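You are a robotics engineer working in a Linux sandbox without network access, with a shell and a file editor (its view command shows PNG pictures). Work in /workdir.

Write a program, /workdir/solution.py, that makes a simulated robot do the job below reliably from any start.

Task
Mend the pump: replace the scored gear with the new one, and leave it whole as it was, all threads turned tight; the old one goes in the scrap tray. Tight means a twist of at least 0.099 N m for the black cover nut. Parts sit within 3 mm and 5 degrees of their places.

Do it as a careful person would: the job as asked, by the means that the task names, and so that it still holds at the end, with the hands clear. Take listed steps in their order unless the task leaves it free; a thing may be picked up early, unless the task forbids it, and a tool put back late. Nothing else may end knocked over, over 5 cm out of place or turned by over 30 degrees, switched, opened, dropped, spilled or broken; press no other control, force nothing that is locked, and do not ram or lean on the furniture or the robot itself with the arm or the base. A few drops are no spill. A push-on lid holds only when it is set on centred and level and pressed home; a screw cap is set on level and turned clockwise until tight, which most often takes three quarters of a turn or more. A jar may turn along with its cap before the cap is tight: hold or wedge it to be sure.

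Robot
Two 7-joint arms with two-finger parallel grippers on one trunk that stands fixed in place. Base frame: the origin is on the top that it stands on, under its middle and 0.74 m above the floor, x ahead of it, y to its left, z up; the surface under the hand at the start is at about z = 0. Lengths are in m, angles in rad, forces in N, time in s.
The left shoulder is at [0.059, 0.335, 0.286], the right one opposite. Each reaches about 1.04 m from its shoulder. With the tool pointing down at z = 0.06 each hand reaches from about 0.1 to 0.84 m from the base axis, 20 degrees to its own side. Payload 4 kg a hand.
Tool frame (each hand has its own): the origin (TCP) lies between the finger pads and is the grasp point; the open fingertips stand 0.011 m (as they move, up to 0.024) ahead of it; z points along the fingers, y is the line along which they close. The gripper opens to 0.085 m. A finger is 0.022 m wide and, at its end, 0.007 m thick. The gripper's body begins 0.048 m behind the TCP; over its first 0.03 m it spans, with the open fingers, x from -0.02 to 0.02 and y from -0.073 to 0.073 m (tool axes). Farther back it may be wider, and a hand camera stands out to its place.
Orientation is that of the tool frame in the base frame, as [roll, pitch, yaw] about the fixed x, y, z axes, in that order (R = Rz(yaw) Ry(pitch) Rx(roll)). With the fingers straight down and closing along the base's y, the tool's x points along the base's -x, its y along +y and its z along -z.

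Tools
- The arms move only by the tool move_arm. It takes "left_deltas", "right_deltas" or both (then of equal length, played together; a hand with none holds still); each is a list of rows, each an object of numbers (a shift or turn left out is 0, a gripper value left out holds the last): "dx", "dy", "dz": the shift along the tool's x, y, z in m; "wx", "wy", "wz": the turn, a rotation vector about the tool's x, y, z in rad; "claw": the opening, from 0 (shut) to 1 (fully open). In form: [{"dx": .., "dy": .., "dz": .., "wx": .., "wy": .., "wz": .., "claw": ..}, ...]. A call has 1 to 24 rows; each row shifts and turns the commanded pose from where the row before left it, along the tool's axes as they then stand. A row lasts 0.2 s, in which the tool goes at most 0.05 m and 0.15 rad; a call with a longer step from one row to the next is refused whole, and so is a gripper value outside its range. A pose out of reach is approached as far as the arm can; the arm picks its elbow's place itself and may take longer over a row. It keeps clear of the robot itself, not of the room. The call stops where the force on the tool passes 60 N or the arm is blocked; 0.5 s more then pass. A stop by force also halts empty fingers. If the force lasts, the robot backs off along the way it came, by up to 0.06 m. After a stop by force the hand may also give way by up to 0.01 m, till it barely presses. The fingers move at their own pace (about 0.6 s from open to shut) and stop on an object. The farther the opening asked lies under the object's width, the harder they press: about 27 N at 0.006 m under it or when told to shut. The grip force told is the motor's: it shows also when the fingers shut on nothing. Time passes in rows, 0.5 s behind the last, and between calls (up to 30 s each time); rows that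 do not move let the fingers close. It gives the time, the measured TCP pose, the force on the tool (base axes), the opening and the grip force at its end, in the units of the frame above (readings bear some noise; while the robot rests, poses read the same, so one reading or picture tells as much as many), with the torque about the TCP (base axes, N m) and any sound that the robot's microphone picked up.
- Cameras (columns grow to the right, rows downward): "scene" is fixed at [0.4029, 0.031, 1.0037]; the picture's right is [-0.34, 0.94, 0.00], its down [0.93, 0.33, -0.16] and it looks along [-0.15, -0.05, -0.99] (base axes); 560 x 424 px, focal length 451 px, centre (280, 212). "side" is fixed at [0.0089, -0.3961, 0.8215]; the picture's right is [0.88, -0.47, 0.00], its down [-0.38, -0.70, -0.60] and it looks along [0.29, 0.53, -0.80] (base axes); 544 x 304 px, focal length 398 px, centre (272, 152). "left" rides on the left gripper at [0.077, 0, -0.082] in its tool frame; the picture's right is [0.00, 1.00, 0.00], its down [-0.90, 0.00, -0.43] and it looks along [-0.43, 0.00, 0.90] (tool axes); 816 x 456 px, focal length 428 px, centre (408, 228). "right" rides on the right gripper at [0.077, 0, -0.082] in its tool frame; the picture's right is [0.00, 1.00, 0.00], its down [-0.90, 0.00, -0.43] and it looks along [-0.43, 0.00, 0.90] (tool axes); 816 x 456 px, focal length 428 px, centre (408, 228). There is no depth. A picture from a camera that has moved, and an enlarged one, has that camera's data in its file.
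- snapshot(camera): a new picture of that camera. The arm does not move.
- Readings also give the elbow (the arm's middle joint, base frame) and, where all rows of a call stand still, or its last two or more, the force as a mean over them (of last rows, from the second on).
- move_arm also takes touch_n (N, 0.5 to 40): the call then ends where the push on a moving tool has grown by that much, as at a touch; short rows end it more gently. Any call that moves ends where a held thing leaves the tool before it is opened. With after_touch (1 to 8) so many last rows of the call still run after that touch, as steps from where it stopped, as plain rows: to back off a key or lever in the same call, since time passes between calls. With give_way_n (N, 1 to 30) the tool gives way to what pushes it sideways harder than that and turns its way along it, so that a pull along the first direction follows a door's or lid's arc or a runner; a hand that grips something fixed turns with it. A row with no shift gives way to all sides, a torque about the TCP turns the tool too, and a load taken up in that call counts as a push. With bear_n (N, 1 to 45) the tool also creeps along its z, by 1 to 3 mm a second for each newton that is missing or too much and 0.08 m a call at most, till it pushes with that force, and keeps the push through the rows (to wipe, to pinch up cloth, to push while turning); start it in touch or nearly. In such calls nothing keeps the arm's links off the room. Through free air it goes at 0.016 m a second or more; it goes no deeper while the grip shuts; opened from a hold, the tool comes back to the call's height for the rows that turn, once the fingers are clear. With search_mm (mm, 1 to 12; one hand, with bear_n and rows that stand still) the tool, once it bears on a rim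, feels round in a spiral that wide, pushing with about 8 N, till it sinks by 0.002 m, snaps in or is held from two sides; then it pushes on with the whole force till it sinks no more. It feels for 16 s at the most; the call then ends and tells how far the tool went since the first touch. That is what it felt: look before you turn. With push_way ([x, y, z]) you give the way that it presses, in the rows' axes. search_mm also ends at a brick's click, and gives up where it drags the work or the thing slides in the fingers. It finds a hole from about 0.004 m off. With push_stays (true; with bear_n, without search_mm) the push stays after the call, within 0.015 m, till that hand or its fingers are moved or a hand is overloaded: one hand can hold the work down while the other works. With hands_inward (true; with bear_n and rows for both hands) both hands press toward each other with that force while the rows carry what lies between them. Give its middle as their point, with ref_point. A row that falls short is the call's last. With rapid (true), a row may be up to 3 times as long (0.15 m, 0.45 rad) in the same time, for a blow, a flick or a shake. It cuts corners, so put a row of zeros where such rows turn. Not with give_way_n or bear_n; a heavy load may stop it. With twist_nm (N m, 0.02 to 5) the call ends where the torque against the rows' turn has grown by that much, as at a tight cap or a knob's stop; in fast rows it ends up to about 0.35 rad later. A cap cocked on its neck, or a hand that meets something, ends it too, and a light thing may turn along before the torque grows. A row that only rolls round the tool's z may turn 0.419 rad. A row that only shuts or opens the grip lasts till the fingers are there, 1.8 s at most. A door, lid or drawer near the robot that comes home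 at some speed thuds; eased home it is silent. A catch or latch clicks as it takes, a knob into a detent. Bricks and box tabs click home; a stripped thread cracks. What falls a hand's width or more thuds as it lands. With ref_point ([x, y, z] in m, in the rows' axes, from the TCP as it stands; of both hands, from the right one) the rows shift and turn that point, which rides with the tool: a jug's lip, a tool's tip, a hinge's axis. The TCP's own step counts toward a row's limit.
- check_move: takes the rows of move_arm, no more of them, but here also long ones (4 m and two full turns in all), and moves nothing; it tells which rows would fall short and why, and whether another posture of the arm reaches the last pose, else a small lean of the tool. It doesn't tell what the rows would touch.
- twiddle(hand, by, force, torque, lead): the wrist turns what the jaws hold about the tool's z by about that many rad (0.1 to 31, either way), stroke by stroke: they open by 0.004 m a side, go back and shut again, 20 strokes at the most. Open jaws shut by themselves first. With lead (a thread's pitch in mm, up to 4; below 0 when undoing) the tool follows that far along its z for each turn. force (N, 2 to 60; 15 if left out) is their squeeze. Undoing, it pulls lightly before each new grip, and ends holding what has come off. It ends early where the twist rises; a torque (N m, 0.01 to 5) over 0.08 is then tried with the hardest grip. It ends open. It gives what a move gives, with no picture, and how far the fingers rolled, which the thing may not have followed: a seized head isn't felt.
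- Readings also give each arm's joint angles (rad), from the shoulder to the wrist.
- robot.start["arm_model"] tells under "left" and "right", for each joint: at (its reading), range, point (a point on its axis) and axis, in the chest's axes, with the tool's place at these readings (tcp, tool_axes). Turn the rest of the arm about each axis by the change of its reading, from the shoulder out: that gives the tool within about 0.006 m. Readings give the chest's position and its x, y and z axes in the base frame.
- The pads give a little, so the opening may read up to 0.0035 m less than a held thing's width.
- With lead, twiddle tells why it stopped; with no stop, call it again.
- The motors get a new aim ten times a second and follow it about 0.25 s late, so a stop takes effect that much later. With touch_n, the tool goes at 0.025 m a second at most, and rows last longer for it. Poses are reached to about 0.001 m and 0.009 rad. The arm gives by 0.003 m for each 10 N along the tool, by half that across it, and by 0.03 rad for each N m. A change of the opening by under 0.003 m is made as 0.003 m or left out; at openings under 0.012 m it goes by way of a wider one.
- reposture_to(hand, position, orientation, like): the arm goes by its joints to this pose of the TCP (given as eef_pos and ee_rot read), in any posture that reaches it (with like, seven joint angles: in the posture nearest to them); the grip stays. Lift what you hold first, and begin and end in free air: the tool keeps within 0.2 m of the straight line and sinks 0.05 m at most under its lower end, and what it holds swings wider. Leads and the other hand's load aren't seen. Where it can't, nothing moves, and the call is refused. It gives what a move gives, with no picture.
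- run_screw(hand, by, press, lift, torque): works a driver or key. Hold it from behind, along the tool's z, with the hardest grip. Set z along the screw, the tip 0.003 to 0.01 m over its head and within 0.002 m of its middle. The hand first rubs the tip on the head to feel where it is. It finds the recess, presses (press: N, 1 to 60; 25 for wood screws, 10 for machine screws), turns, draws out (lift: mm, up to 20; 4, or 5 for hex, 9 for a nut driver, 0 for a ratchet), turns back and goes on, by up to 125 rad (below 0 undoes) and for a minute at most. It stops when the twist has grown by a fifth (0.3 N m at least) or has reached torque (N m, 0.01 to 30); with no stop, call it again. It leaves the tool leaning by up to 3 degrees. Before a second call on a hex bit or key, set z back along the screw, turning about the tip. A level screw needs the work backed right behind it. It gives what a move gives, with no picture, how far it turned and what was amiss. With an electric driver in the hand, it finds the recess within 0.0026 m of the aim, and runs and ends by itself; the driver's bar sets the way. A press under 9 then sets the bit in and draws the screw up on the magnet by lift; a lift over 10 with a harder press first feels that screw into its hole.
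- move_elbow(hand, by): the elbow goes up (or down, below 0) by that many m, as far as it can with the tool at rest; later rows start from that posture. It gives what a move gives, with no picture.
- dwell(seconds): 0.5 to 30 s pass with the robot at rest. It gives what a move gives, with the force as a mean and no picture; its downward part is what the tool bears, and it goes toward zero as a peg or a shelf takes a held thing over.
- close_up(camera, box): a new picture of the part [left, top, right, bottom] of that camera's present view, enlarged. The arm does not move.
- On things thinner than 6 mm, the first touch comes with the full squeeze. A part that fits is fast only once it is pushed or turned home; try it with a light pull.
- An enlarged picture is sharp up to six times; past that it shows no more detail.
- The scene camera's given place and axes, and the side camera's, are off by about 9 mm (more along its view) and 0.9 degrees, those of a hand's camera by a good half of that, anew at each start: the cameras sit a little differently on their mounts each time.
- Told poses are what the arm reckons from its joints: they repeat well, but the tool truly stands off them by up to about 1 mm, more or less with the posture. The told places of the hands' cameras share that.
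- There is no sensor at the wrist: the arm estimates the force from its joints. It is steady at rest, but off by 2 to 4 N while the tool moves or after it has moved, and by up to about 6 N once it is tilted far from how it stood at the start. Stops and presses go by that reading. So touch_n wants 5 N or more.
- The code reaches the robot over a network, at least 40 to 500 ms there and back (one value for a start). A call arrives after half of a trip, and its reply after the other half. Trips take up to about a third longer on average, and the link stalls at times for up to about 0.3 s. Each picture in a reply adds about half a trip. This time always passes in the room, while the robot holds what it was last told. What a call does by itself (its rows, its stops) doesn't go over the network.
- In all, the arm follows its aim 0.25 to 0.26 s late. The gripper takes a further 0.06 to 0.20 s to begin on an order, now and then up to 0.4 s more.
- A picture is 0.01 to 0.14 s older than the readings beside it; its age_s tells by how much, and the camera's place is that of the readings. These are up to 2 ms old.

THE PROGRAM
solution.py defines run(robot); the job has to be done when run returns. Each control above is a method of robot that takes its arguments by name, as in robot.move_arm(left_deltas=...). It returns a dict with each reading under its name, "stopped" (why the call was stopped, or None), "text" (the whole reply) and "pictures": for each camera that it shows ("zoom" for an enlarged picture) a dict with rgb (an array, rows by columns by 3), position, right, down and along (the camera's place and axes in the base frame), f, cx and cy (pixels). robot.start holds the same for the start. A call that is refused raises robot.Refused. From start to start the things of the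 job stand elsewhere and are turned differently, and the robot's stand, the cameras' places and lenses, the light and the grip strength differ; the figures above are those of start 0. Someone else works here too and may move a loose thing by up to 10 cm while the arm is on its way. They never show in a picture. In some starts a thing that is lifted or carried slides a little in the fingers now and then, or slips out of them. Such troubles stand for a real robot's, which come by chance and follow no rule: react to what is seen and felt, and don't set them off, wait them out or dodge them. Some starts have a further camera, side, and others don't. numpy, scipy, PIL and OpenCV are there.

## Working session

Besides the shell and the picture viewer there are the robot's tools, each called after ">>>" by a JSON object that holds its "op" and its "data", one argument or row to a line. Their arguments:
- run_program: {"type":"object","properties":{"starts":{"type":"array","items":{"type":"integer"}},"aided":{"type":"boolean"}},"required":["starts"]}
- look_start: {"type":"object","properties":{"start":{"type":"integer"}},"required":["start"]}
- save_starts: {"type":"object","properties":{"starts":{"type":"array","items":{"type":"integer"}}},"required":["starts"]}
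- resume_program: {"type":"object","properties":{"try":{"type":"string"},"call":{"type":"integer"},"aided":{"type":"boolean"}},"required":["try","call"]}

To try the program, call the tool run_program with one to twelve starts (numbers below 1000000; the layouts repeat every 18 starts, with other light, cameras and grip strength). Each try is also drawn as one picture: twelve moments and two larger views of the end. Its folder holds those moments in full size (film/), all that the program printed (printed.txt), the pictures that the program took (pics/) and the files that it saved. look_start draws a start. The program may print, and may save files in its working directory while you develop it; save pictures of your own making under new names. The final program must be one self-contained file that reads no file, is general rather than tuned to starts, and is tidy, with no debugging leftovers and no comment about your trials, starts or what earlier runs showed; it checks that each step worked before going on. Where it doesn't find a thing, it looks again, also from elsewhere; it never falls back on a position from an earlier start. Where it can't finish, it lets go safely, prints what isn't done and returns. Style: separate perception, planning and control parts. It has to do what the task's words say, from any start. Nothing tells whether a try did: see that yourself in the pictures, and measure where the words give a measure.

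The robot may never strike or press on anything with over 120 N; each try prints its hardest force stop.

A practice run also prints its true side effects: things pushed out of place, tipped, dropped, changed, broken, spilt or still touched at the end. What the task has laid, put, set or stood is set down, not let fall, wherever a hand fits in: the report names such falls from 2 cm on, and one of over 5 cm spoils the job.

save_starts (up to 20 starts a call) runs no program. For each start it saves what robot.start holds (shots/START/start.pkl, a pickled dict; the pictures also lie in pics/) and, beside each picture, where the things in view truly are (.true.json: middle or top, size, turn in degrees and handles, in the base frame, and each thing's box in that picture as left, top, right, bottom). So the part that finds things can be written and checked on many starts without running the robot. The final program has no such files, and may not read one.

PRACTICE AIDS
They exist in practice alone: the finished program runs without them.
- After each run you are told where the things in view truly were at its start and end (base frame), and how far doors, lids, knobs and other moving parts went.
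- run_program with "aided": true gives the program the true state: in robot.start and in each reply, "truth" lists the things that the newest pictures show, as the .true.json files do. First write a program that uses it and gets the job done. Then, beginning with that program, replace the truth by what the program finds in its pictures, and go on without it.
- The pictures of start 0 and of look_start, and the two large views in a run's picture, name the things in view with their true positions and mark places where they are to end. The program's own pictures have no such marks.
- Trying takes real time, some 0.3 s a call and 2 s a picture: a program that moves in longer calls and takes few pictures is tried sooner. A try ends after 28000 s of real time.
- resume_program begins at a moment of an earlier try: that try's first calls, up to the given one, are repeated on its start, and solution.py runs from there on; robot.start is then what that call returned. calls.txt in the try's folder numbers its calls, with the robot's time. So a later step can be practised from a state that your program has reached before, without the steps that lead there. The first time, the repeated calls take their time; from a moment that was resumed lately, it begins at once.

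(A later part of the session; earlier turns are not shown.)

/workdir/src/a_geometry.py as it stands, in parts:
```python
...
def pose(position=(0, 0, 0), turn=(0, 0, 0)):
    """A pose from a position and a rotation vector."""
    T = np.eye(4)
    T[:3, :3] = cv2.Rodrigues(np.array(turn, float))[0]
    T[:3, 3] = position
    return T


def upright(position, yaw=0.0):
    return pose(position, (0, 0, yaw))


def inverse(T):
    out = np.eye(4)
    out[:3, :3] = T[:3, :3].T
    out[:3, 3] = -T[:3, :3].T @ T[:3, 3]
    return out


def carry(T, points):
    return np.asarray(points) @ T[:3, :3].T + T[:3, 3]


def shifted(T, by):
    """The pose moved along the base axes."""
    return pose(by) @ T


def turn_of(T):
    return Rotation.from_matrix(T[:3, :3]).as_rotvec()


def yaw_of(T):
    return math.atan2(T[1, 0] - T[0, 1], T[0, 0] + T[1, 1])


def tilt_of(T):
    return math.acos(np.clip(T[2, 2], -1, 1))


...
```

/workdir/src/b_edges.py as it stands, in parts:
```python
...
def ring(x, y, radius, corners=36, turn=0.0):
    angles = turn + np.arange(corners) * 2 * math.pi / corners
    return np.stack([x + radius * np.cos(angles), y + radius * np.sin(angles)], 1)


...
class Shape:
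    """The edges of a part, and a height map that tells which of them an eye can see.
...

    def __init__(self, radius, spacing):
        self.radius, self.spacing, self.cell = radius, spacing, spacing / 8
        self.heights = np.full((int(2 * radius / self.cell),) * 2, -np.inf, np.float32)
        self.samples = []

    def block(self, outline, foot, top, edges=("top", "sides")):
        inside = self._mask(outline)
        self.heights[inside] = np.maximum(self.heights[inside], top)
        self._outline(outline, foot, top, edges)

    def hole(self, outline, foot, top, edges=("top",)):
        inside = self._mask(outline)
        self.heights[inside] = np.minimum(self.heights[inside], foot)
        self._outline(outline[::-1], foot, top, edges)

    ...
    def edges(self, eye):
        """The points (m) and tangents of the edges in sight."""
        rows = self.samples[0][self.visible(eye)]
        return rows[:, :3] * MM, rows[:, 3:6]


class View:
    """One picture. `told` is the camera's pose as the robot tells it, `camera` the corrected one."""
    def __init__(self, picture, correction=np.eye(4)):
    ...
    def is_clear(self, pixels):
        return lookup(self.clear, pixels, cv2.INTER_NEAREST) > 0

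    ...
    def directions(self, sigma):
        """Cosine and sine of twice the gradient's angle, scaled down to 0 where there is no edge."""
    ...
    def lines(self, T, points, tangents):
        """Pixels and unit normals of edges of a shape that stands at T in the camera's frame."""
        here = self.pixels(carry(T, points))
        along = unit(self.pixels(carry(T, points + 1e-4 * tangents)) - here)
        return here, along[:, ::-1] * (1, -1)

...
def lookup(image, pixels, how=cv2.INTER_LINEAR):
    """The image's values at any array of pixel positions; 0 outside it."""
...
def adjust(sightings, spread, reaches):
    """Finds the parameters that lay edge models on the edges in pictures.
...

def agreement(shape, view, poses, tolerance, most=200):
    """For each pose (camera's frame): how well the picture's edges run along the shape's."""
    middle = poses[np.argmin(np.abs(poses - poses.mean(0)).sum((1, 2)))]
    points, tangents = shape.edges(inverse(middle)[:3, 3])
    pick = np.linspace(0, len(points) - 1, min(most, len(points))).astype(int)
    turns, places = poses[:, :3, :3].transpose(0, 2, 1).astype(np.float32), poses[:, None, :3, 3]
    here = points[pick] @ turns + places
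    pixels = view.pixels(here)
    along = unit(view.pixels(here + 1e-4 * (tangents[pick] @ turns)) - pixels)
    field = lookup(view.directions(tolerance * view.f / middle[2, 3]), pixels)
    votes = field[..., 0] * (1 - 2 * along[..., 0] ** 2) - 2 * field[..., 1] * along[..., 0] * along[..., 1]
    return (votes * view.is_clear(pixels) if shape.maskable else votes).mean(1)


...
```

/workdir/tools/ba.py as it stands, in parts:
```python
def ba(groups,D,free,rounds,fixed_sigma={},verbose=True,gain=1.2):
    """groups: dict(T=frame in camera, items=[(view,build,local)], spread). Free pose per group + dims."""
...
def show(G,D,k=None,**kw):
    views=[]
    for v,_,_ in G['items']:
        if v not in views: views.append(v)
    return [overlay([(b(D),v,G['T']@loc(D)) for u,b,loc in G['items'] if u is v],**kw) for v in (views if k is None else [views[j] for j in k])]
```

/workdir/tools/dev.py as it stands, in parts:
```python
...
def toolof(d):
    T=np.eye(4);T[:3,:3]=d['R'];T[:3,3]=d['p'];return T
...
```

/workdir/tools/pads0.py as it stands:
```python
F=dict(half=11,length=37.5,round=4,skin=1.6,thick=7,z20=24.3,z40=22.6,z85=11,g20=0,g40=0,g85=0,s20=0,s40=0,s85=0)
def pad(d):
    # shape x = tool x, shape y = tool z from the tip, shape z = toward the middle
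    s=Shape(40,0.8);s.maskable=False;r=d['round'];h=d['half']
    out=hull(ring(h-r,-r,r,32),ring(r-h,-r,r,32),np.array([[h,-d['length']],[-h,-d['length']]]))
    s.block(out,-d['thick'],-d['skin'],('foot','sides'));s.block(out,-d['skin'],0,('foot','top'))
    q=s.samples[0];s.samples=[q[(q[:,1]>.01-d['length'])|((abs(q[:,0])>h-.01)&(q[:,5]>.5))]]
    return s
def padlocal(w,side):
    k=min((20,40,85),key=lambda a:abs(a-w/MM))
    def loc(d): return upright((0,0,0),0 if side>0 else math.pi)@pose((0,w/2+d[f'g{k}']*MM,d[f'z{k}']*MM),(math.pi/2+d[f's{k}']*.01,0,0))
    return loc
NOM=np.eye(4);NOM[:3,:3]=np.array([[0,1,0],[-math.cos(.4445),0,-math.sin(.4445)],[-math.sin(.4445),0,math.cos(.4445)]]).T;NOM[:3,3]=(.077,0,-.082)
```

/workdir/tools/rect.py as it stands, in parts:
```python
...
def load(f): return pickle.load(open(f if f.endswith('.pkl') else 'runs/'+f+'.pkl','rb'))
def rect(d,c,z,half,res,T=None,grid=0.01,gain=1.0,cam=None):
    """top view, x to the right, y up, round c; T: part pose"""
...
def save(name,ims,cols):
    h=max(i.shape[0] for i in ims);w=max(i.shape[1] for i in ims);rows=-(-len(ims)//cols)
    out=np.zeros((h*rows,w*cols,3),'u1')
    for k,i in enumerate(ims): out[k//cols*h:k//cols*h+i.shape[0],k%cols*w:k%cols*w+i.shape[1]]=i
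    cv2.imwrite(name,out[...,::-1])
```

View /workdir/view/a.png

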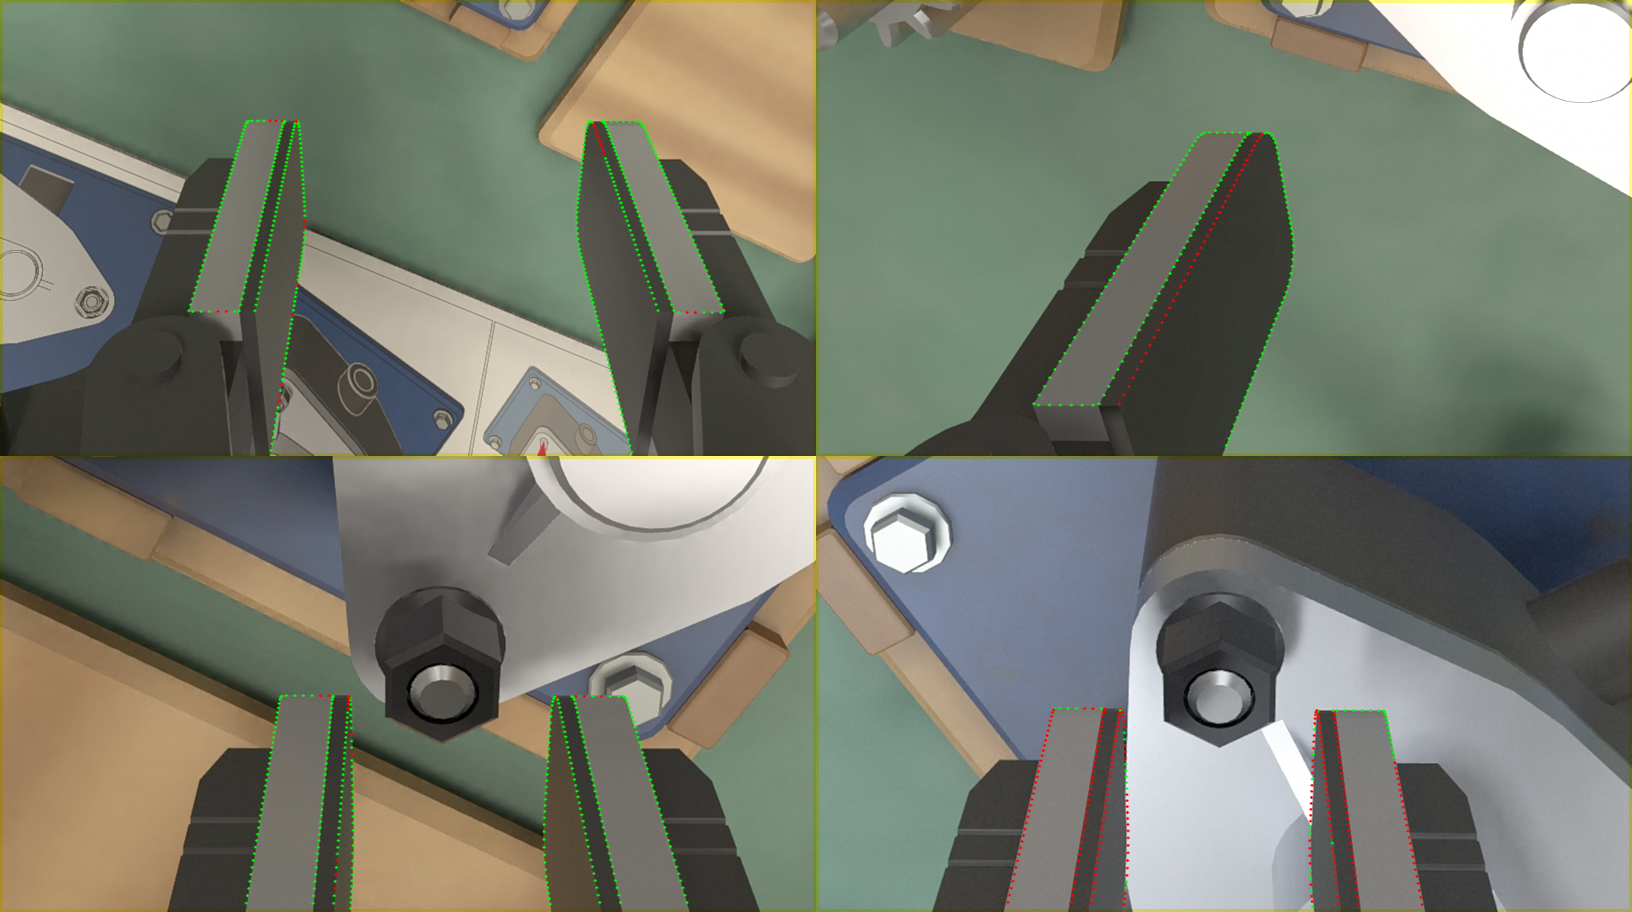

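```bash
cd /workdir && sed -i "s/pose((0,w\/2+d/pose((0,k*MM\/2+d/" tools/pads0.py && python3 tools/t4.py | tail -27 | cut -c1-200 | head -14; cat > tools/t5.py <<'E'
exec(open('tools/dev.py').read());exec(open('tools/pads0.py').read())
D,items=pickle.load(open('view/ba1.pkl','rb'));F,M=pickle.load(open('view/ba2.pkl','rb'))
for i in items:
    if not i['name'].startswith('013') or i['sup']<.6: continue
    s,n=i['name'][9:].split('/');h=n[0];cam_in_tool=inverse(M[s+h])
    nom=NOM.copy()
    a=inverse(i['C'])@i['told']@inverse(nom)@cam_in_tool@i['T']@pose((0,0,.08))
    b=inverse(i['C'])@i['tool']@cam_in_tool@i['T']@pose((0,0,.08))
    print(s,n,'cam',np.round(np.r_[a[:3,3]-[0,0,.08],turn_of(a)]*1e3,1),'  tool',np.round(np.r_[b[:3,3]-[0,0,.08],turn_of(b)]*1e3,1))
E
python3 tools/t5.py
```

```text
reach 0.3 support 0.718 min 0.46 med px 0.4
reach 0.2 support 0.713 min 0.45 med px 0.371
{'half': 11.0, 'length': 37.67, 'round': 4.93, 'skin': 1.57, 'thick': 6.63, 'z20': 24.3, 'z40': 22.63, 'z85': 11.03, 'g20': -0.02, 'g40': 0.02, 'g85': 0.17, 's20': -0.01, 's40': -0.05, 's85': -0.16}
0l 0.63 [-4.99  -1.016  3.599 -6.382  0.327 -2.284]
0r 0.71 [-6.239 -3.433  0.605  0.678 -3.992  0.572]
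1l 0.45 [-1.067 -0.829 -7.855  7.371 -0.408 -1.922]
1r 0.66 [ -3.108   1.905   5.122  -2.571  -6.99  -11.527]
2l 0.68 [ 6.277  6.378 -1.175  4.183 -6.566  1.241]
2r 0.54 [-3.504  0.461 -3.717 -1.806 -5.942  2.631]
8l 0.7 [ -2.989   5.317 -11.51    1.398   2.336  -2.412]
8r 0.93 [ 1.06  -3.66   0.156  1.95  -5.68  -6.829]
9l 0.7 [-0.689 -0.872 -9.103 10.112 -3.414  4.566]
9r 0.65 [ 0.049  6.302  5.06   3.633 -7.272 -9.625]
4l 0.93 [-0.461  1.093  1.623 -3.356 -3.55  -3.275]
0 lwhole0z cam [ 0.8  1.6  1.4  1.4 -3.3  1.4]   tool [-0.2  0.7 -0.4  3.1 -1.4  1.4]
0 lwhole1z cam [0.2 1.5 1.4 1.3 1.5 0.9]   tool [-0.4  0.6  0.2  1.3  2.8  5.8]
0 lwhole2z cam [-0.1  1.1  1.2 -2.5  2.6  0.9]   tool [-0.1  0.4  0.2 -1.5  2.6  1.1]
0 rwhole0z cam [ 0.6 -0.2 -1.7 -1.2 -0.2 -2.1]   tool [-0.1  0.2  0.1 -1.8  1.2 -1.6]
0 rwhole1z cam [ 0.9 -0.1 -1.5 -0.2 -1.  -2.1]   tool [ 0.8  0.7  0.7  0.9 -0.6 -5.5]
0 rwhole2z cam [ 1.3 -0.5 -1.5 -0.6  0.7 -2.6]   tool [ 1.  -0.3  0.7  1.7  0.5 -4.4]
1 lwhole0z cam [ 0.1  0.8  1.6  0.1 -0.5 -2. ]   tool [-0.1  0.4  0.8  1.5  0.6 -1.9]
1 lwhole1z cam [ 0.6  0.8  1.4 -1.4 -0.7 -2. ]   tool [ 0.2 -0.   0.7 -0.5  0.9  0.8]
1 lwhole2z cam [ 0.4  1.1  1.7 -0.9 -1.3 -2.2]   tool [ 0.7  0.2  0.8 -1.5 -0.1  1.7]
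1 rwhole0z cam [ 1.  -0.3 -1.6 -2.5 -3.2 -1. ]   tool [ 0.2 -0.1 -0.7 -3.6 -1.6 -0.3]
1 rwhole1z cam [ 0.6 -0.6 -1.8 -3.  -0.  -1. ]   tool [-0.4  0.6 -0.1 -2.2  1.9 -3.8]
1 rwhole2z cam [ 0.5 -0.1 -2.   0.3  2.5 -1.2]   tool [-0.2 -0.1  0.   1.5  3.8  0.2]
2 lwhole0z cam [ 0.4 -0.3  1.  -0.7 -1.   0.9]   tool [ 0.   0.2 -0.2  1.   0.5  0.2]
2 lwhole1z cam [ 0.2 -0.6  0.9 -1.  -0.9  0.6]   tool [-0.1  0.7 -0.1 -0.1  1.   2.4]
2 lwhole2z cam [ 0.5 -0.2  1.1 -0.8 -1.2  0.8]   tool [ 0.1  0.3 -0.1  0.4 -0.1  3.3]
2 rwhole0z cam [-0.2  0.7 -1.5  1.4  0.5  2.1]   tool [-0.1  0.6 -0.2  0.3  2.   1.7]
2 rwhole1z cam [ 0.1  0.7 -1.6  2.  -3.4  2. ]   tool [ 0.2  0.9  0.2  3.4 -1.4 -1.4]
2 rwhole2z cam [-0.1  0.2 -1.8 -2.2 -1.7  2. ]   tool [ 0.4  0.3 -0.  -1.  -0.7 -2.2]
8 lwhole0z cam [ 1.2 -0.2  1.6 -0.8  0.2  1.3]   tool [ 0.1  0.   0.6  1.4 -1.3  0.6]
8 lwhole1z cam [ 1.1 -0.2  1.5 -0.6  1.9  1.1]   tool [0.5 0.2 0.5 1.7 1.7 3.8]
8 lwhole2z cam [ 1.1  0.3  1.8 -1.6  1.3  1.2]   tool [ 0.6  0.7  0.3 -1.8 -0.1  5. ]
8 rwhole0z cam [-0.6  0.  -1.9  0.7  3.5 -0.6]   tool [-0.4  0.3  0.3  1.3  1.9 -0.9]
8 rwhole1z cam [-0.2  0.  -1.8  2.2 -0.3 -0.4]   tool [-0.5  0.6 -0.   3.4 -2.7  0.9]
8 rwhole2z cam [-0.3 -0.3 -1.5 -1.6 -0.6 -0.7]   tool [ 0.6  0.2  0.2 -1.4 -3.2 -6.4]
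9 lwhole0z cam [-0.6 -1.9  0.5 -7.3  7.5 -4.8]   tool [-1.  -0.9 -0.3 -4.8  7.7 -4.8]
9 lwhole1z cam [ 1.  -1.8  0.8 -8.8 -4.9 -5.1]   tool [ 0.9 -1.  -0.  -8.8 -5.7 -5.5]
9 lwhole2z cam [ 1.4 -0.3  1.1  3.3 -7.7 -5.1]   tool [ 1.2  0.3  0.4  4.1 -7.2 -1. ]
9 rwhole2z cam [ 1.3  0.1 -1.9  0.3  0.9  2.3]   tool [-0.1  0.6  0.6  0.8  1.1 -0.3]
4 lwhole0z cam [ 0.3 -1.3  1.7 -0.8  0.1  0.6]   tool [-0.6 -0.6  0.1  1.8  1.   0.6]
4 lwhole1z cam [ 0.8 -1.5  1.5 -1.7 -0.2  0.7]   tool [-0.1 -1.3  0.5 -2.3 -0.2  3.3]
4 lwhole2z cam [ 0.8 -1.1  1.6  0.1 -1.   0.4]   tool [ 0.9 -0.4  0.8 -0.  -0.7  3.3]
5 lwhole0z cam [ 1.  -0.9  1.6 -0.3 -0.2 -0.5]   tool [ 0.4 -0.4  0.8  1.1 -2.3  0.3]
5 lwhole1z cam [ 1.1 -0.9  1.3 -0.4  0.6 -1. ]   tool [ 0.7 -0.5  1.   0.3  0.2  2.6]
5 lwhole2z cam [ 1.  -0.5  1.9 -0.7  1.2 -0.8]   tool [ 1.  -0.4  0.8 -1.6 -0.5  2.4]
7 lwhole0z cam [-0.2  0.3  1.2  0.6  0.2  3. ]   tool [ 0.9 -0.2  0.3  1.4 -1.3  2.7]
7 lwhole1z cam [ 0.1  0.4  1.4 -1.9 -0.5  3.4]   tool [ 0.4 -0.2  0.3 -2.8  1.4  5.6]
7 lwhole2z cam [ 0.2  0.2  0.9 -0.2 -2.1  3.2]   tool [ 0.8 -0.2  0.6 -1.1 -2.2  6.1]
11 lwhole0z cam [ 0.9  0.6  1.   0.8 -1.7 -8.1]   tool [ 0.2  0.  -0.   3.6 -2.8 -7.8]
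11 lwhole1z cam [ 0.5  0.3  1.1 -0.3  2.4 -8.5]   tool [ 0.1 -0.3 -0.1  1.6  3.  -5. ]
11 lwhole2z cam [ 0.1 -0.1  1.6 -4.4  1.8 -8.6]   tool [ 0.1 -0.8  0.5 -3.8  2.3 -2.4]
```

```bash
cd /workdir && sed -i "s/pose((0,k\*MM\/2+d/pose((0,w\/2+d/" tools/pads0.py && python3 tools/t4.py >/dev/null
cat > tools/t6.py <<'E'
exec(open('tools/dev.py').read());exec(open('tools/pads0.py').read())
D,items=pickle.load(open('view/ba1.pkl','rb'));I={i['name']:i for i in items}
ims=[]
for n,c in (('006_start3/empty0z',(0,-.021)),('006_start3/empty3z',(0,-.021)),('006_start3/open2z',(0,.011))):
    ims.append(rect(load(n),c,0.068,0.025,0.05/540,cam=inverse(I[n]['T']),grid=.005,gain=1.8))
for n,box in (('008_start3/new_heldz',None),('013_start9/gear1z',None),('013_start2/gearheld1z',None),('009_start3/nutheldz',None),('009_start3/nutparkz',None),('009_start3/nutoverz',None)):
    d=load(n);im=(255*(d['rgb']/255)**.6).astype('u1');ims.append(cv2.resize(im[:,180:636],(540,540),interpolation=cv2.INTER_CUBIC))
save('view/a.png',ims,3)
E
python3 tools/t6.py
```

```text
(no output)
```

View /workdir/view/a.png

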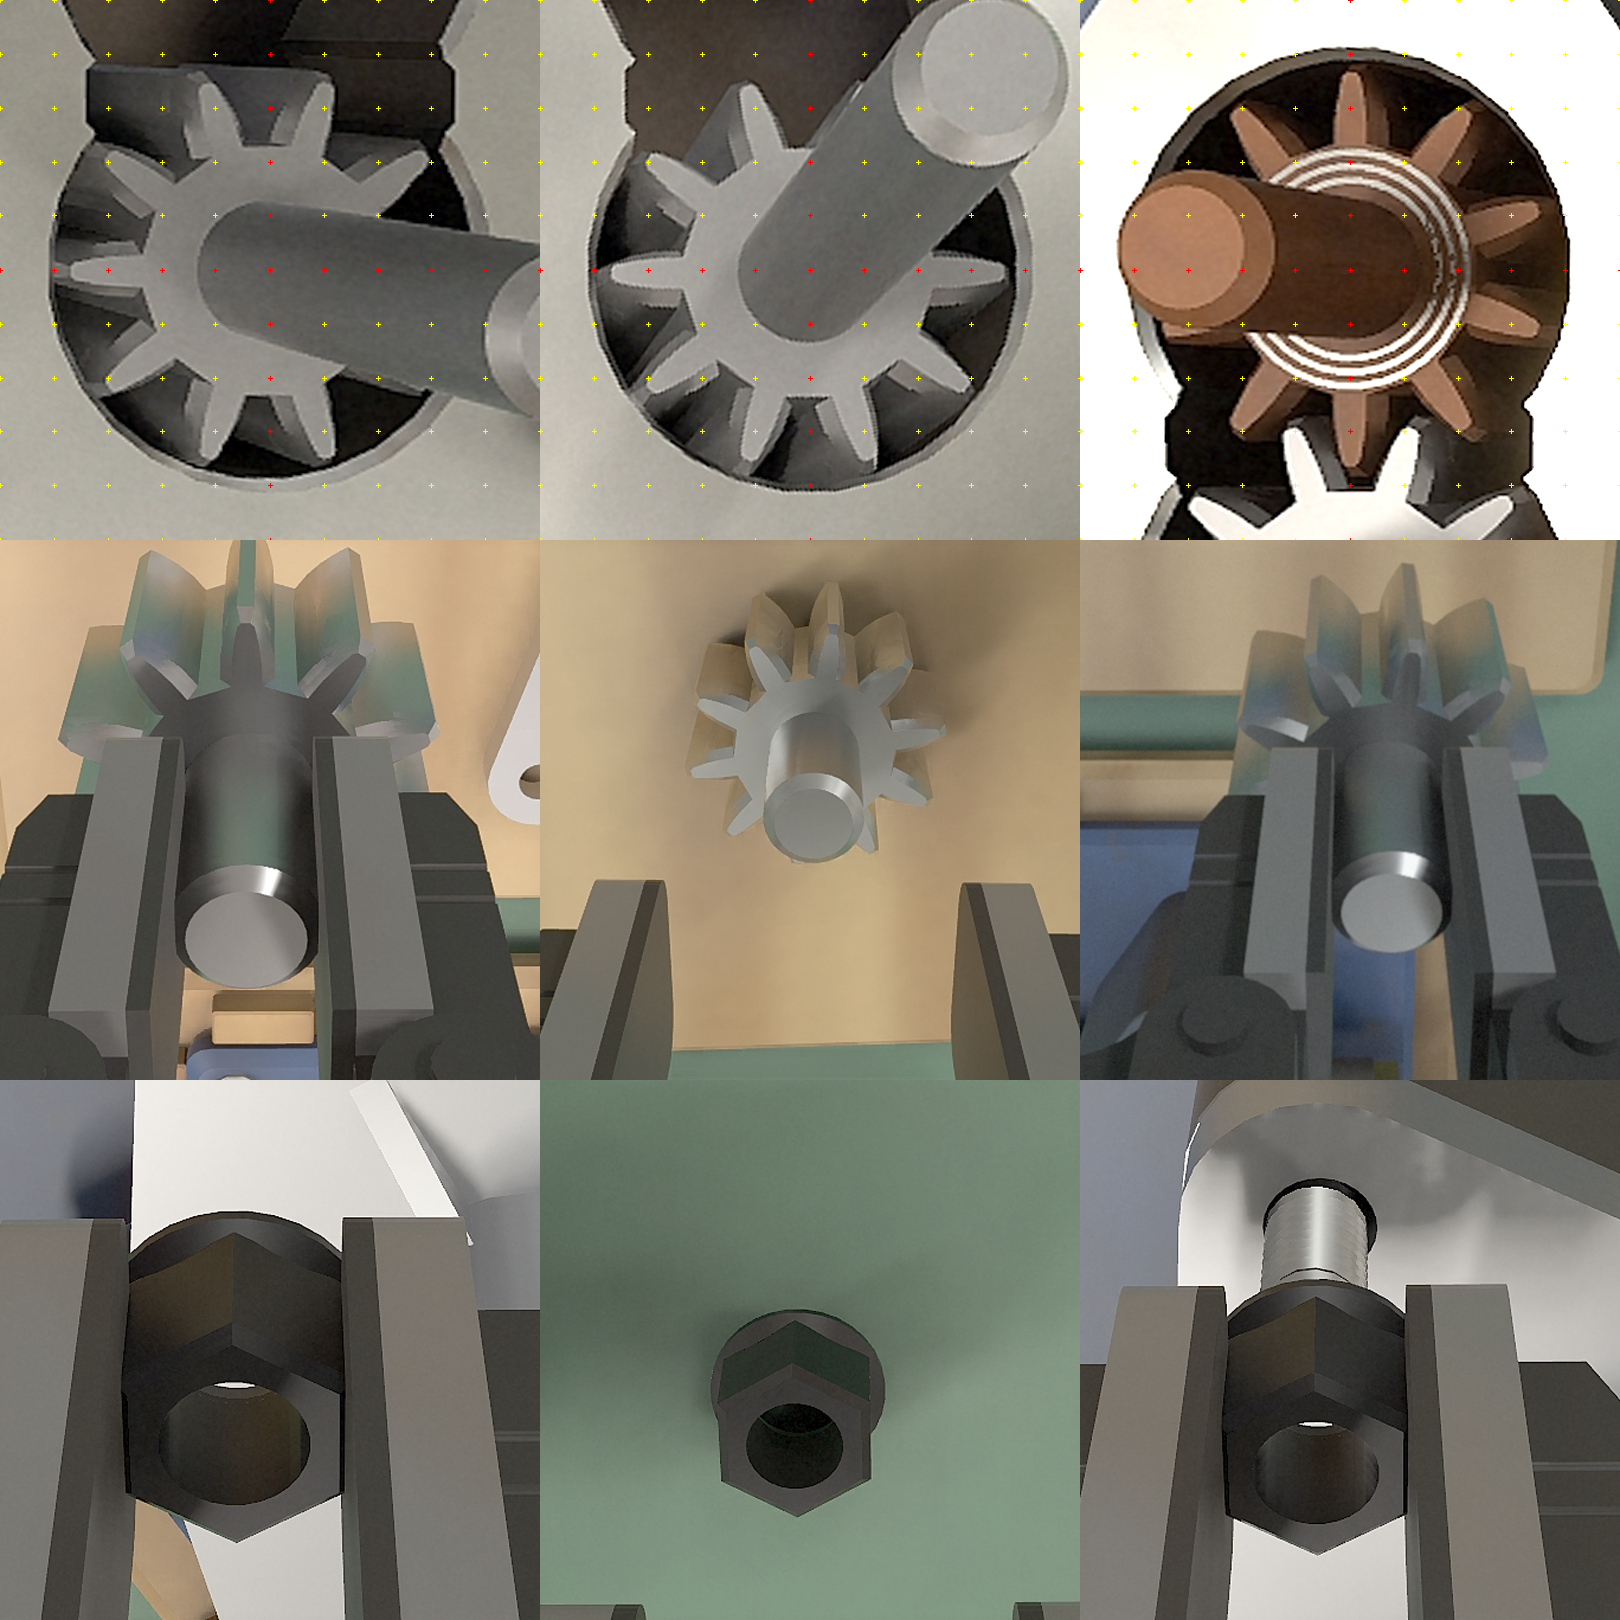

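```bash
cd /workdir && python3 - <<'E'
s=open('src/b_edges.py').read()
s=s[:s.index('def agreement(')]
s+='''def agreement(shape, view, T, shifts, tolerance):
    """For a shape at T, moved by each shift (camera's frame): how well the picture's edges follow it."""
    points, tangents = shape.edges(inverse(T)[:3, 3])
    if len(points) < 12:
        return np.zeros(len(shifts))
    pick = np.linspace(0, len(points) - 1, min(160, len(points))).astype(int)
    _, normals = view.lines(T, points[pick], tangents[pick])
    doubled = np.stack([2 * normals[:, 0] ** 2 - 1, 2 * normals[:, 0] * normals[:, 1]], 1)
    pixels = view.pixels((carry(T, points[pick]) + shifts[:, None]).astype(np.float32))
    votes = (lookup(view.directions(tolerance * view.f / T[2, 3]), pixels) * doubled).sum(2)
    if not shape.maskable:
        return votes.mean(1)
    clear = view.is_clear(pixels)
    return (votes * clear).sum(1) / np.maximum(clear.sum(1), 0.4 * len(pick))


def grid(spans, steps):
    """All combinations of evenly spaced values within plus or minus each span."""
    axes = [np.linspace(-span, span, 2 * math.ceil(span / step - 1e-6) + 1)
            for span, step in np.broadcast(spans, steps)]
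    return np.stack(np.meshgrid(*axes, indexing="ij"), -1).reshape(-1, len(axes))


def change(x):
    """A pose from a shift and three turns: about z first, then about y, then about x."""
    return pose(x[:3], x[3] * X) @ pose(turn=x[4] * Y) @ pose(turn=x[5] * Z)


def locate(shape, view, frame, spans, spread, within=np.eye(4), tries=3):
    """Finds a shape that is expected at frame @ within; gives its pose and the share of edges found.

    It is searched within `spans` (three shifts and three turns of the frame). What has no span may
    still be off by `spread`.
    """
    spans = np.asarray(spans, float)
    step = shape.step
    seen = inverse(view.camera) @ frame
    shifts = grid(spans[:3], step)
    starts = []
    for turn in grid(spans[3:], step / (0.6 * shape.radius * MM)):
        T = seen @ change([0, 0, 0, *turn]) @ within
        scores = agreement(shape, view, T, shifts @ seen[:3, :3].T, step / 2)
        starts.append((scores.max(), np.r_[shifts[scores.argmax()], turn]))
    spread = np.where(spans > 0, np.maximum(spans, spread), spread)
    found = []
    for _, start in sorted(starts, key=lambda item: -item[0])[:tries]:
        x, (support,) = adjust([(shape, view, lambda x: seen @ change(start + x) @ within)], spread,
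                               step * np.array([1.2, 0.8, 0.5, 0.3, 0.2]))
        found.append((frame @ change(start + x) @ within, support))
    return max(found, key=lambda item: item[1])
'''
s=s.replace('''    def __init__(self, radius, spacing):
        self.radius, self.spacing, self.cell = radius, spacing, spacing / 8
''','''    def __init__(self, radius, spacing):
        self.radius, self.spacing, self.cell = radius, spacing, spacing / 8
        self.step = 1.25 * spacing * MM
''')
open('src/b_edges.py','w').write(s)
E
cat > tools/shapes1.py <<'E'
G=dict(root=11.7,a0=1.45,r1=15,a1=1.3,r2=18.3,a2=.5,b0=2.0,s1=14.3,b1=2.2,s2=17,b2=1.5,s3=19.2,b3=.55,lead=1.5,foot=1.5,gz=24,shaft=6.5,cham=1.5,topr=5,top=46)
def teeth(prof):
    side=np.array(prof,float);tooth=np.concatenate([side*(1,-1),side[::-1]])
    return np.concatenate([tooth@upright((0,0,0),k*36*DEG)[:2,:2].T for k in range(10)])
def gear(d):
    s=Shape(22,0.9)
    s.block(teeth([(d['root'],d['b0']),(d['s1'],d['b1']),(d['s2'],d['b2']),(d['s3'],d['b3'])]),d['foot'],d['gz']-d['lead'],('foot','sides'))
    s.block(teeth([(d['root'],d['a0']),(d['r1'],d['a1']),(d['r2'],d['a2'])]),d['gz']-d['lead'],d['gz'],('top',))
    s.block(ring(0,0,d['shaft']),d['gz'],d['top']-d['cham'],('top','sides'))
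    s.block(ring(0,0,d['topr']),d['top']-d['cham'],d['top'],('top',))
    return s
N=dict(flange=7.85,f0=0,f1=.6,hexr=7.505,h0=2,h1=10.1,bore=4.2,h2=10.5)
def nut(d):
    s=Shape(10,0.5);s.block(ring(0,0,d['flange']),d['f0'],d['f1'],('foot',))
    s.block(ring(0,0,d['hexr'],6),d['h0'],d['h1'],('top','sides'));s.hole(ring(0,0,d['bore']),0,d['h2']);return s
def tipz(w): return (math.sqrt(57.15**2-(w/MM/2-5.6)**2)-32.68)*MM
def hide(view,w,cam_in_tool):
    z=tipz(w)/MM;y=w/MM/2
    for s in (1,-1):
        for box in ([(-11,11.3),(y-.1,y+7.2),(z-38,z-1)],[(-8,8),(y,y+16),(z-38,z-6)],[(-14,14),(y+2,y+40),(-60,z-38)]):
            P=np.array([[a,s*b,c] for a in box[0] for b in box[1] for c in box[2]])*MM
            view.hide(carry(inverse(cam_in_tool),P))
def padplace(w,side): return upright((0,0,0),0 if side>0 else math.pi)@pose((0,w/2+.12*MM,tipz(w)),(math.pi/2,0,0))
def mount_from(pics,F):
    sh=pad(F);vs=[(View(d),d['w']) for d in pics];T0=inverse(NOM);shifts=grid([.010,.010,.015],[.001,.001,.0025])
    v,w=vs[0];sc=sum(agreement(sh,v,T0@padplace(w,s),shifts,.0006) for s in (1,-1));T1=shifted(T0,shifts[sc.argmax()])
    x,sup=adjust([(sh,v,lambda x,w=w,s=s,k=k:T1@change(x)@padplace(w+x[6+k],s)) for k,(v,w) in enumerate(vs) for s in (1,-1)],[.004]*3+[.008]*3+[.0001]*len(vs),np.array([1.5,1,.5,.3,.2])*MM)
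    return inverse(T1@change(x)),sup
E
cat > tools/t7.py <<'E'
exec(open('tools/dev.py').read());exec(open('tools/pads0.py').read());exec(open('tools/shapes1.py').read());exec(open('tools/ba.py').read())
F,M=pickle.load(open('view/ba2.pkl','rb'));M={k:inverse(v) for k,v in M.items()}
M['3l'],sup=mount_from([load(n) for n in('005_start3/whole0','005_start3/whole1','005_start3/parked0z','005_start3/nonuts0z','009_start3/nutparkz')],F);print(sup)
M['3r'],sup=mount_from([load(n) for n in('008_start3/newin','008_start3/newinz','008_start3/new_heldz')],F);print(sup)
pickle.dump(M,open('view/mounts.pkl','wb'))
def view(n):
    d=load(n);m=M[n[9:].split('/')[0]+d['hand'][0]];v=View(d);v.camera=toolof(d)@m;hide(v,d['w'],m);return v,toolof(d)
I=lambda d:np.eye(4);groups=[];sh=gear(G);FL=pose(turn=(math.pi,0,0))
for s,p0 in ((0,(.22,.214)),(1,(.194,.256)),(2,(.266,.264)),(8,(.238,.276)),(9,(.201,.216))):
    for k,p in enumerate((p0,(.343,.242))):
        v,tool=view(f'013_start{s}/gear{k}z');t=time.time()
        T,sup=locate(sh,v,upright(p+(.014,)),[.005,.005,0,0,0,18*DEG],[0,0,.001,.01,.01,0]);print(s,k,T[:3,3]*1e3,round(yaw_of(T)/DEG%36,1),round(sup,2),round(time.time()-t,2),end=' | ')
        groups.append(dict(T=inverse(v.camera)@T,items=[(v,gear,I)],spread=[.001]*3+[.01]*3))
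        v,tool=view(f'013_start{s}/gearheld{k}z');t=time.time()
        T,sup=locate(sh,v,tool@FL@pose((0,0,-.016)),[.003,0,.003,0,8*DEG,18*DEG],[0,.0003,0,.01,0,0],pose((0,0,-.036)));print((inverse(tool)@T)[:3,3]*1e3,round(yaw_of(T)/DEG%36,1),round(tilt_of(T)/DEG,1),round(sup,2),round(time.time()-t,2))
        groups.append(dict(T=inverse(v.camera)@T,items=[(v,gear,I)],spread=[.001]*3+[.01]*3))
G=ba(groups,G,list(G),[.7,.7,.5,.5,.5,.3,.3,.3,.2],dict(shaft=.001,gz=.001,r1=.001,s1=.001,s2=.001))
ims=[show(groups[k],G,scale=1.6,crop=(540,600))[0] for k in (0,1,7)]
groups=[];sh=nut(N)
for n,p in [(f'005_start3/parked{k}z',None) for k in range(3)]+[('009_start3/nutparkz',None)]:
    v,tool=view(n);t=time.time()
    T,sup=locate(sh,v,upright((tool[0,3],tool[1,3],0)),[.004,.004,0,0,0,30*DEG],[0,0,.001,.01,.01,0]);print(n,T[:3,3]*1e3,round(yaw_of(T)/DEG%60,1),round(sup,2),round(time.time()-t,2))
    groups.append(dict(T=inverse(v.camera)@T,items=[(v,nut,I)],spread=[.001]*3+[.01]*3))
for n in [f'005_start3/held{k}z' for k in range(3)]+['009_start3/nutheldz','009_start3/nutoverz']:
    v,tool=view(n);t=time.time()
    T,sup=locate(sh,v,tool@FL@pose((0,0,-.021)),[.003,0,.003,0,8*DEG,0],[0,.0003,0,.01,0,.02],pose((0,0,-.006)));print(n,(inverse(tool)@T)[:3,3]*1e3,round(tilt_of(T)/DEG,1),round(sup,2),round(time.time()-t,2))
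    groups.append(dict(T=inverse(v.camera)@T,items=[(v,nut,I)],spread=[.001]*3+[.01]*3))
for s in (0,1,2,8,9,4,5,7,11):
    v,tool=view(f'013_start{s}/lnutz')
    T,sup=locate(sh,v,upright((tool[0,3],tool[1,3],.0762)),[.003,.003,0,0,0,30*DEG],[0,0,.001,.01,.01,0]);print(s,T[:3,3]*1e3,round(yaw_of(T)/DEG%60,1),round(sup,2))
    groups.append(dict(T=inverse(v.camera)@T,items=[(v,nut,I)],spread=[.001]*3+[.01]*3))
N=ba(groups,N,[k for k in N if k not in('f0','f1','hexr','h0')],[.7,.5,.5,.3,.3,.2,.2,.15])
ims+=[show(groups[k],N,scale=1.6,crop=(540,600))[0] for k in (1,4,10)]
save('view/a.png',ims,3)
E
time python3 tools/t7.py
```

```text
[0.8106796116504854, 0.8932038834951457, 0.9223300970873787, 0.8349514563106796, 0.9206349206349206, 0.8666666666666667, 0.9850746268656716, 0.9701492537313433, 0.5238095238095238, 1.0]
[0.96, 0.9644444444444444, 0.9917355371900827, 1.0, 0.1407035175879397, 0.08040201005025126]
0 0 [220.746 215.572  14.693] 14.0 0.59 0.09 | [ 1.535  0.027 51.16 ] 15.1 0.3 0.46 0.17
0 1 [343.51  243.913  14.645] 14.9 0.57 0.1 | [ 0.251  0.218 50.608] 14.7 0.5 0.49 0.18
1 0 [195.77  257.505  15.031] 7.4 0.55 0.1 | [ 0.761  0.168 50.313] 8.0 0.7 0.46 0.17
1 1 [343.655 242.699  14.228] 10.2 0.54 0.1 | [ 0.214  0.13  51.455] 9.7 0.4 0.5 0.18
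2 0 [265.441 266.028  15.037] 9.7 0.46 0.11 | [ 0.512 -0.011 51.272] 9.3 0.7 0.48 0.18
2 1 [344.031 242.522  14.642] 9.3 0.48 0.11 | [ 1.543 -0.014 51.823] 8.9 0.5 0.44 0.18
8 0 [237.83  276.443  14.529] 31.0 0.53 0.11 | [ 0.354 -0.013 51.038] 30.9 0.2 0.51 0.19
8 1 [344.025 242.384  14.481] 31.1 0.51 0.11 | [ 0.906  0.216 51.039] 30.6 0.6 0.45 0.18
9 0 [200.494 217.223  15.915] 9.6 0.56 0.11 | [ 2.362 -0.118 50.185] 10.3 0.6 0.55 0.18
9 1 [344.308 243.622  15.271] 10.2 0.57 0.11 | [ 2.009 -0.035 50.873] 9.6 0.3 0.47 0.18
reach 0.7 support 0.501 min 0.42 med px 0.852
reach 0.7 support 0.677 min 0.62 med px 0.34
reach 0.5 support 0.706 min 0.64 med px 0.208
reach 0.5 support 0.746 min 0.67 med px 0.193
reach 0.5 support 0.807 min 0.71 med px 0.136
reach 0.3 support 0.81 min 0.71 med px 0.13
reach 0.3 support 0.81 min 0.71 med px 0.129
reach 0.3 support 0.81 min 0.71 med px 0.128
reach 0.2 support 0.81 min 0.72 med px 0.127
{'root': 11.61, 'a0': 1.46, 'r1': 15.0, 'a1': 1.33, 'r2': 18.18, 'a2': 0.75, 'b0': 2.61, 's1': 14.3, 'b1': 2.48, 's2': 17.0, 'b2': 1.79, 's3': 19.19, 'b3': 0.82, 'lead': 1.5, 'foot': 1.27, 'gz': 24.0, 'shaft': 6.5, 'cham': 1.56, 'topr': 5.02, 'top': 45.93}
005_start3/parked0z [433.472  41.671   0.859] 0.4 0.73 0.06
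005_start3/parked1z [432.418 -18.426   0.868] 0.1 0.72 0.05
005_start3/parked2z [432.406 -78.472   1.288] 0.4 0.74 0.05
009_start3/nutparkz [435.201  41.329   1.01 ] 59.9 0.76 0.05
005_start3/held0z [ 0.474  0.002 25.337] 3.4 0.63 0.04
005_start3/held1z [ 0.915 -0.018 26.872] 0.8 0.58 0.04
005_start3/held2z [ 1.447  0.011 26.086] 0.7 0.58 0.04
009_start3/nutheldz [ 0.951  0.01  25.533] 3.0 0.65 0.04
009_start3/nutoverz [ 0.925  0.014 25.573] 3.1 0.67 0.03
0 [293.985 103.131  76.78 ] 59.8 0.65
1 [294.207 103.877  77.309] 0.0 0.68
2 [293.895 103.325  77.095] 59.6 0.78
8 [294.652 103.431  77.059] 0.0 0.7
9 [294.225 102.83   76.479] 59.6 0.7
4 [294.171  31.934  77.308] 59.8 0.7
5 [224.454 -38.649  76.368] 59.9 0.69
7 [226.865 -45.776  75.858] 20.1 0.14
11 [223.432 -38.78   77.246] 59.8 0.72
reach 0.7 support 0.658 min 0.13 med px 0.558
reach 0.5 support 0.826 min 0.13 med px 0.296
reach 0.5 support 0.824 min 0.13 med px 0.271
reach 0.3 support 0.816 min 0.15 med px 0.216
reach 0.3 support 0.813 min 0.14 med px 0.193
reach 0.2 support 0.813 min 0.14 med px 0.178
reach 0.2 support 0.81 min 0.14 med px 0.169
reach 0.15 support 0.811 min 0.14 med px 0.166
{'flange': 7.84, 'h1': 10.23, 'bore': 4.15, 'h2': 11.06}
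real	0m7.349s
user	0m7.249s
sys	0m0.296s
```

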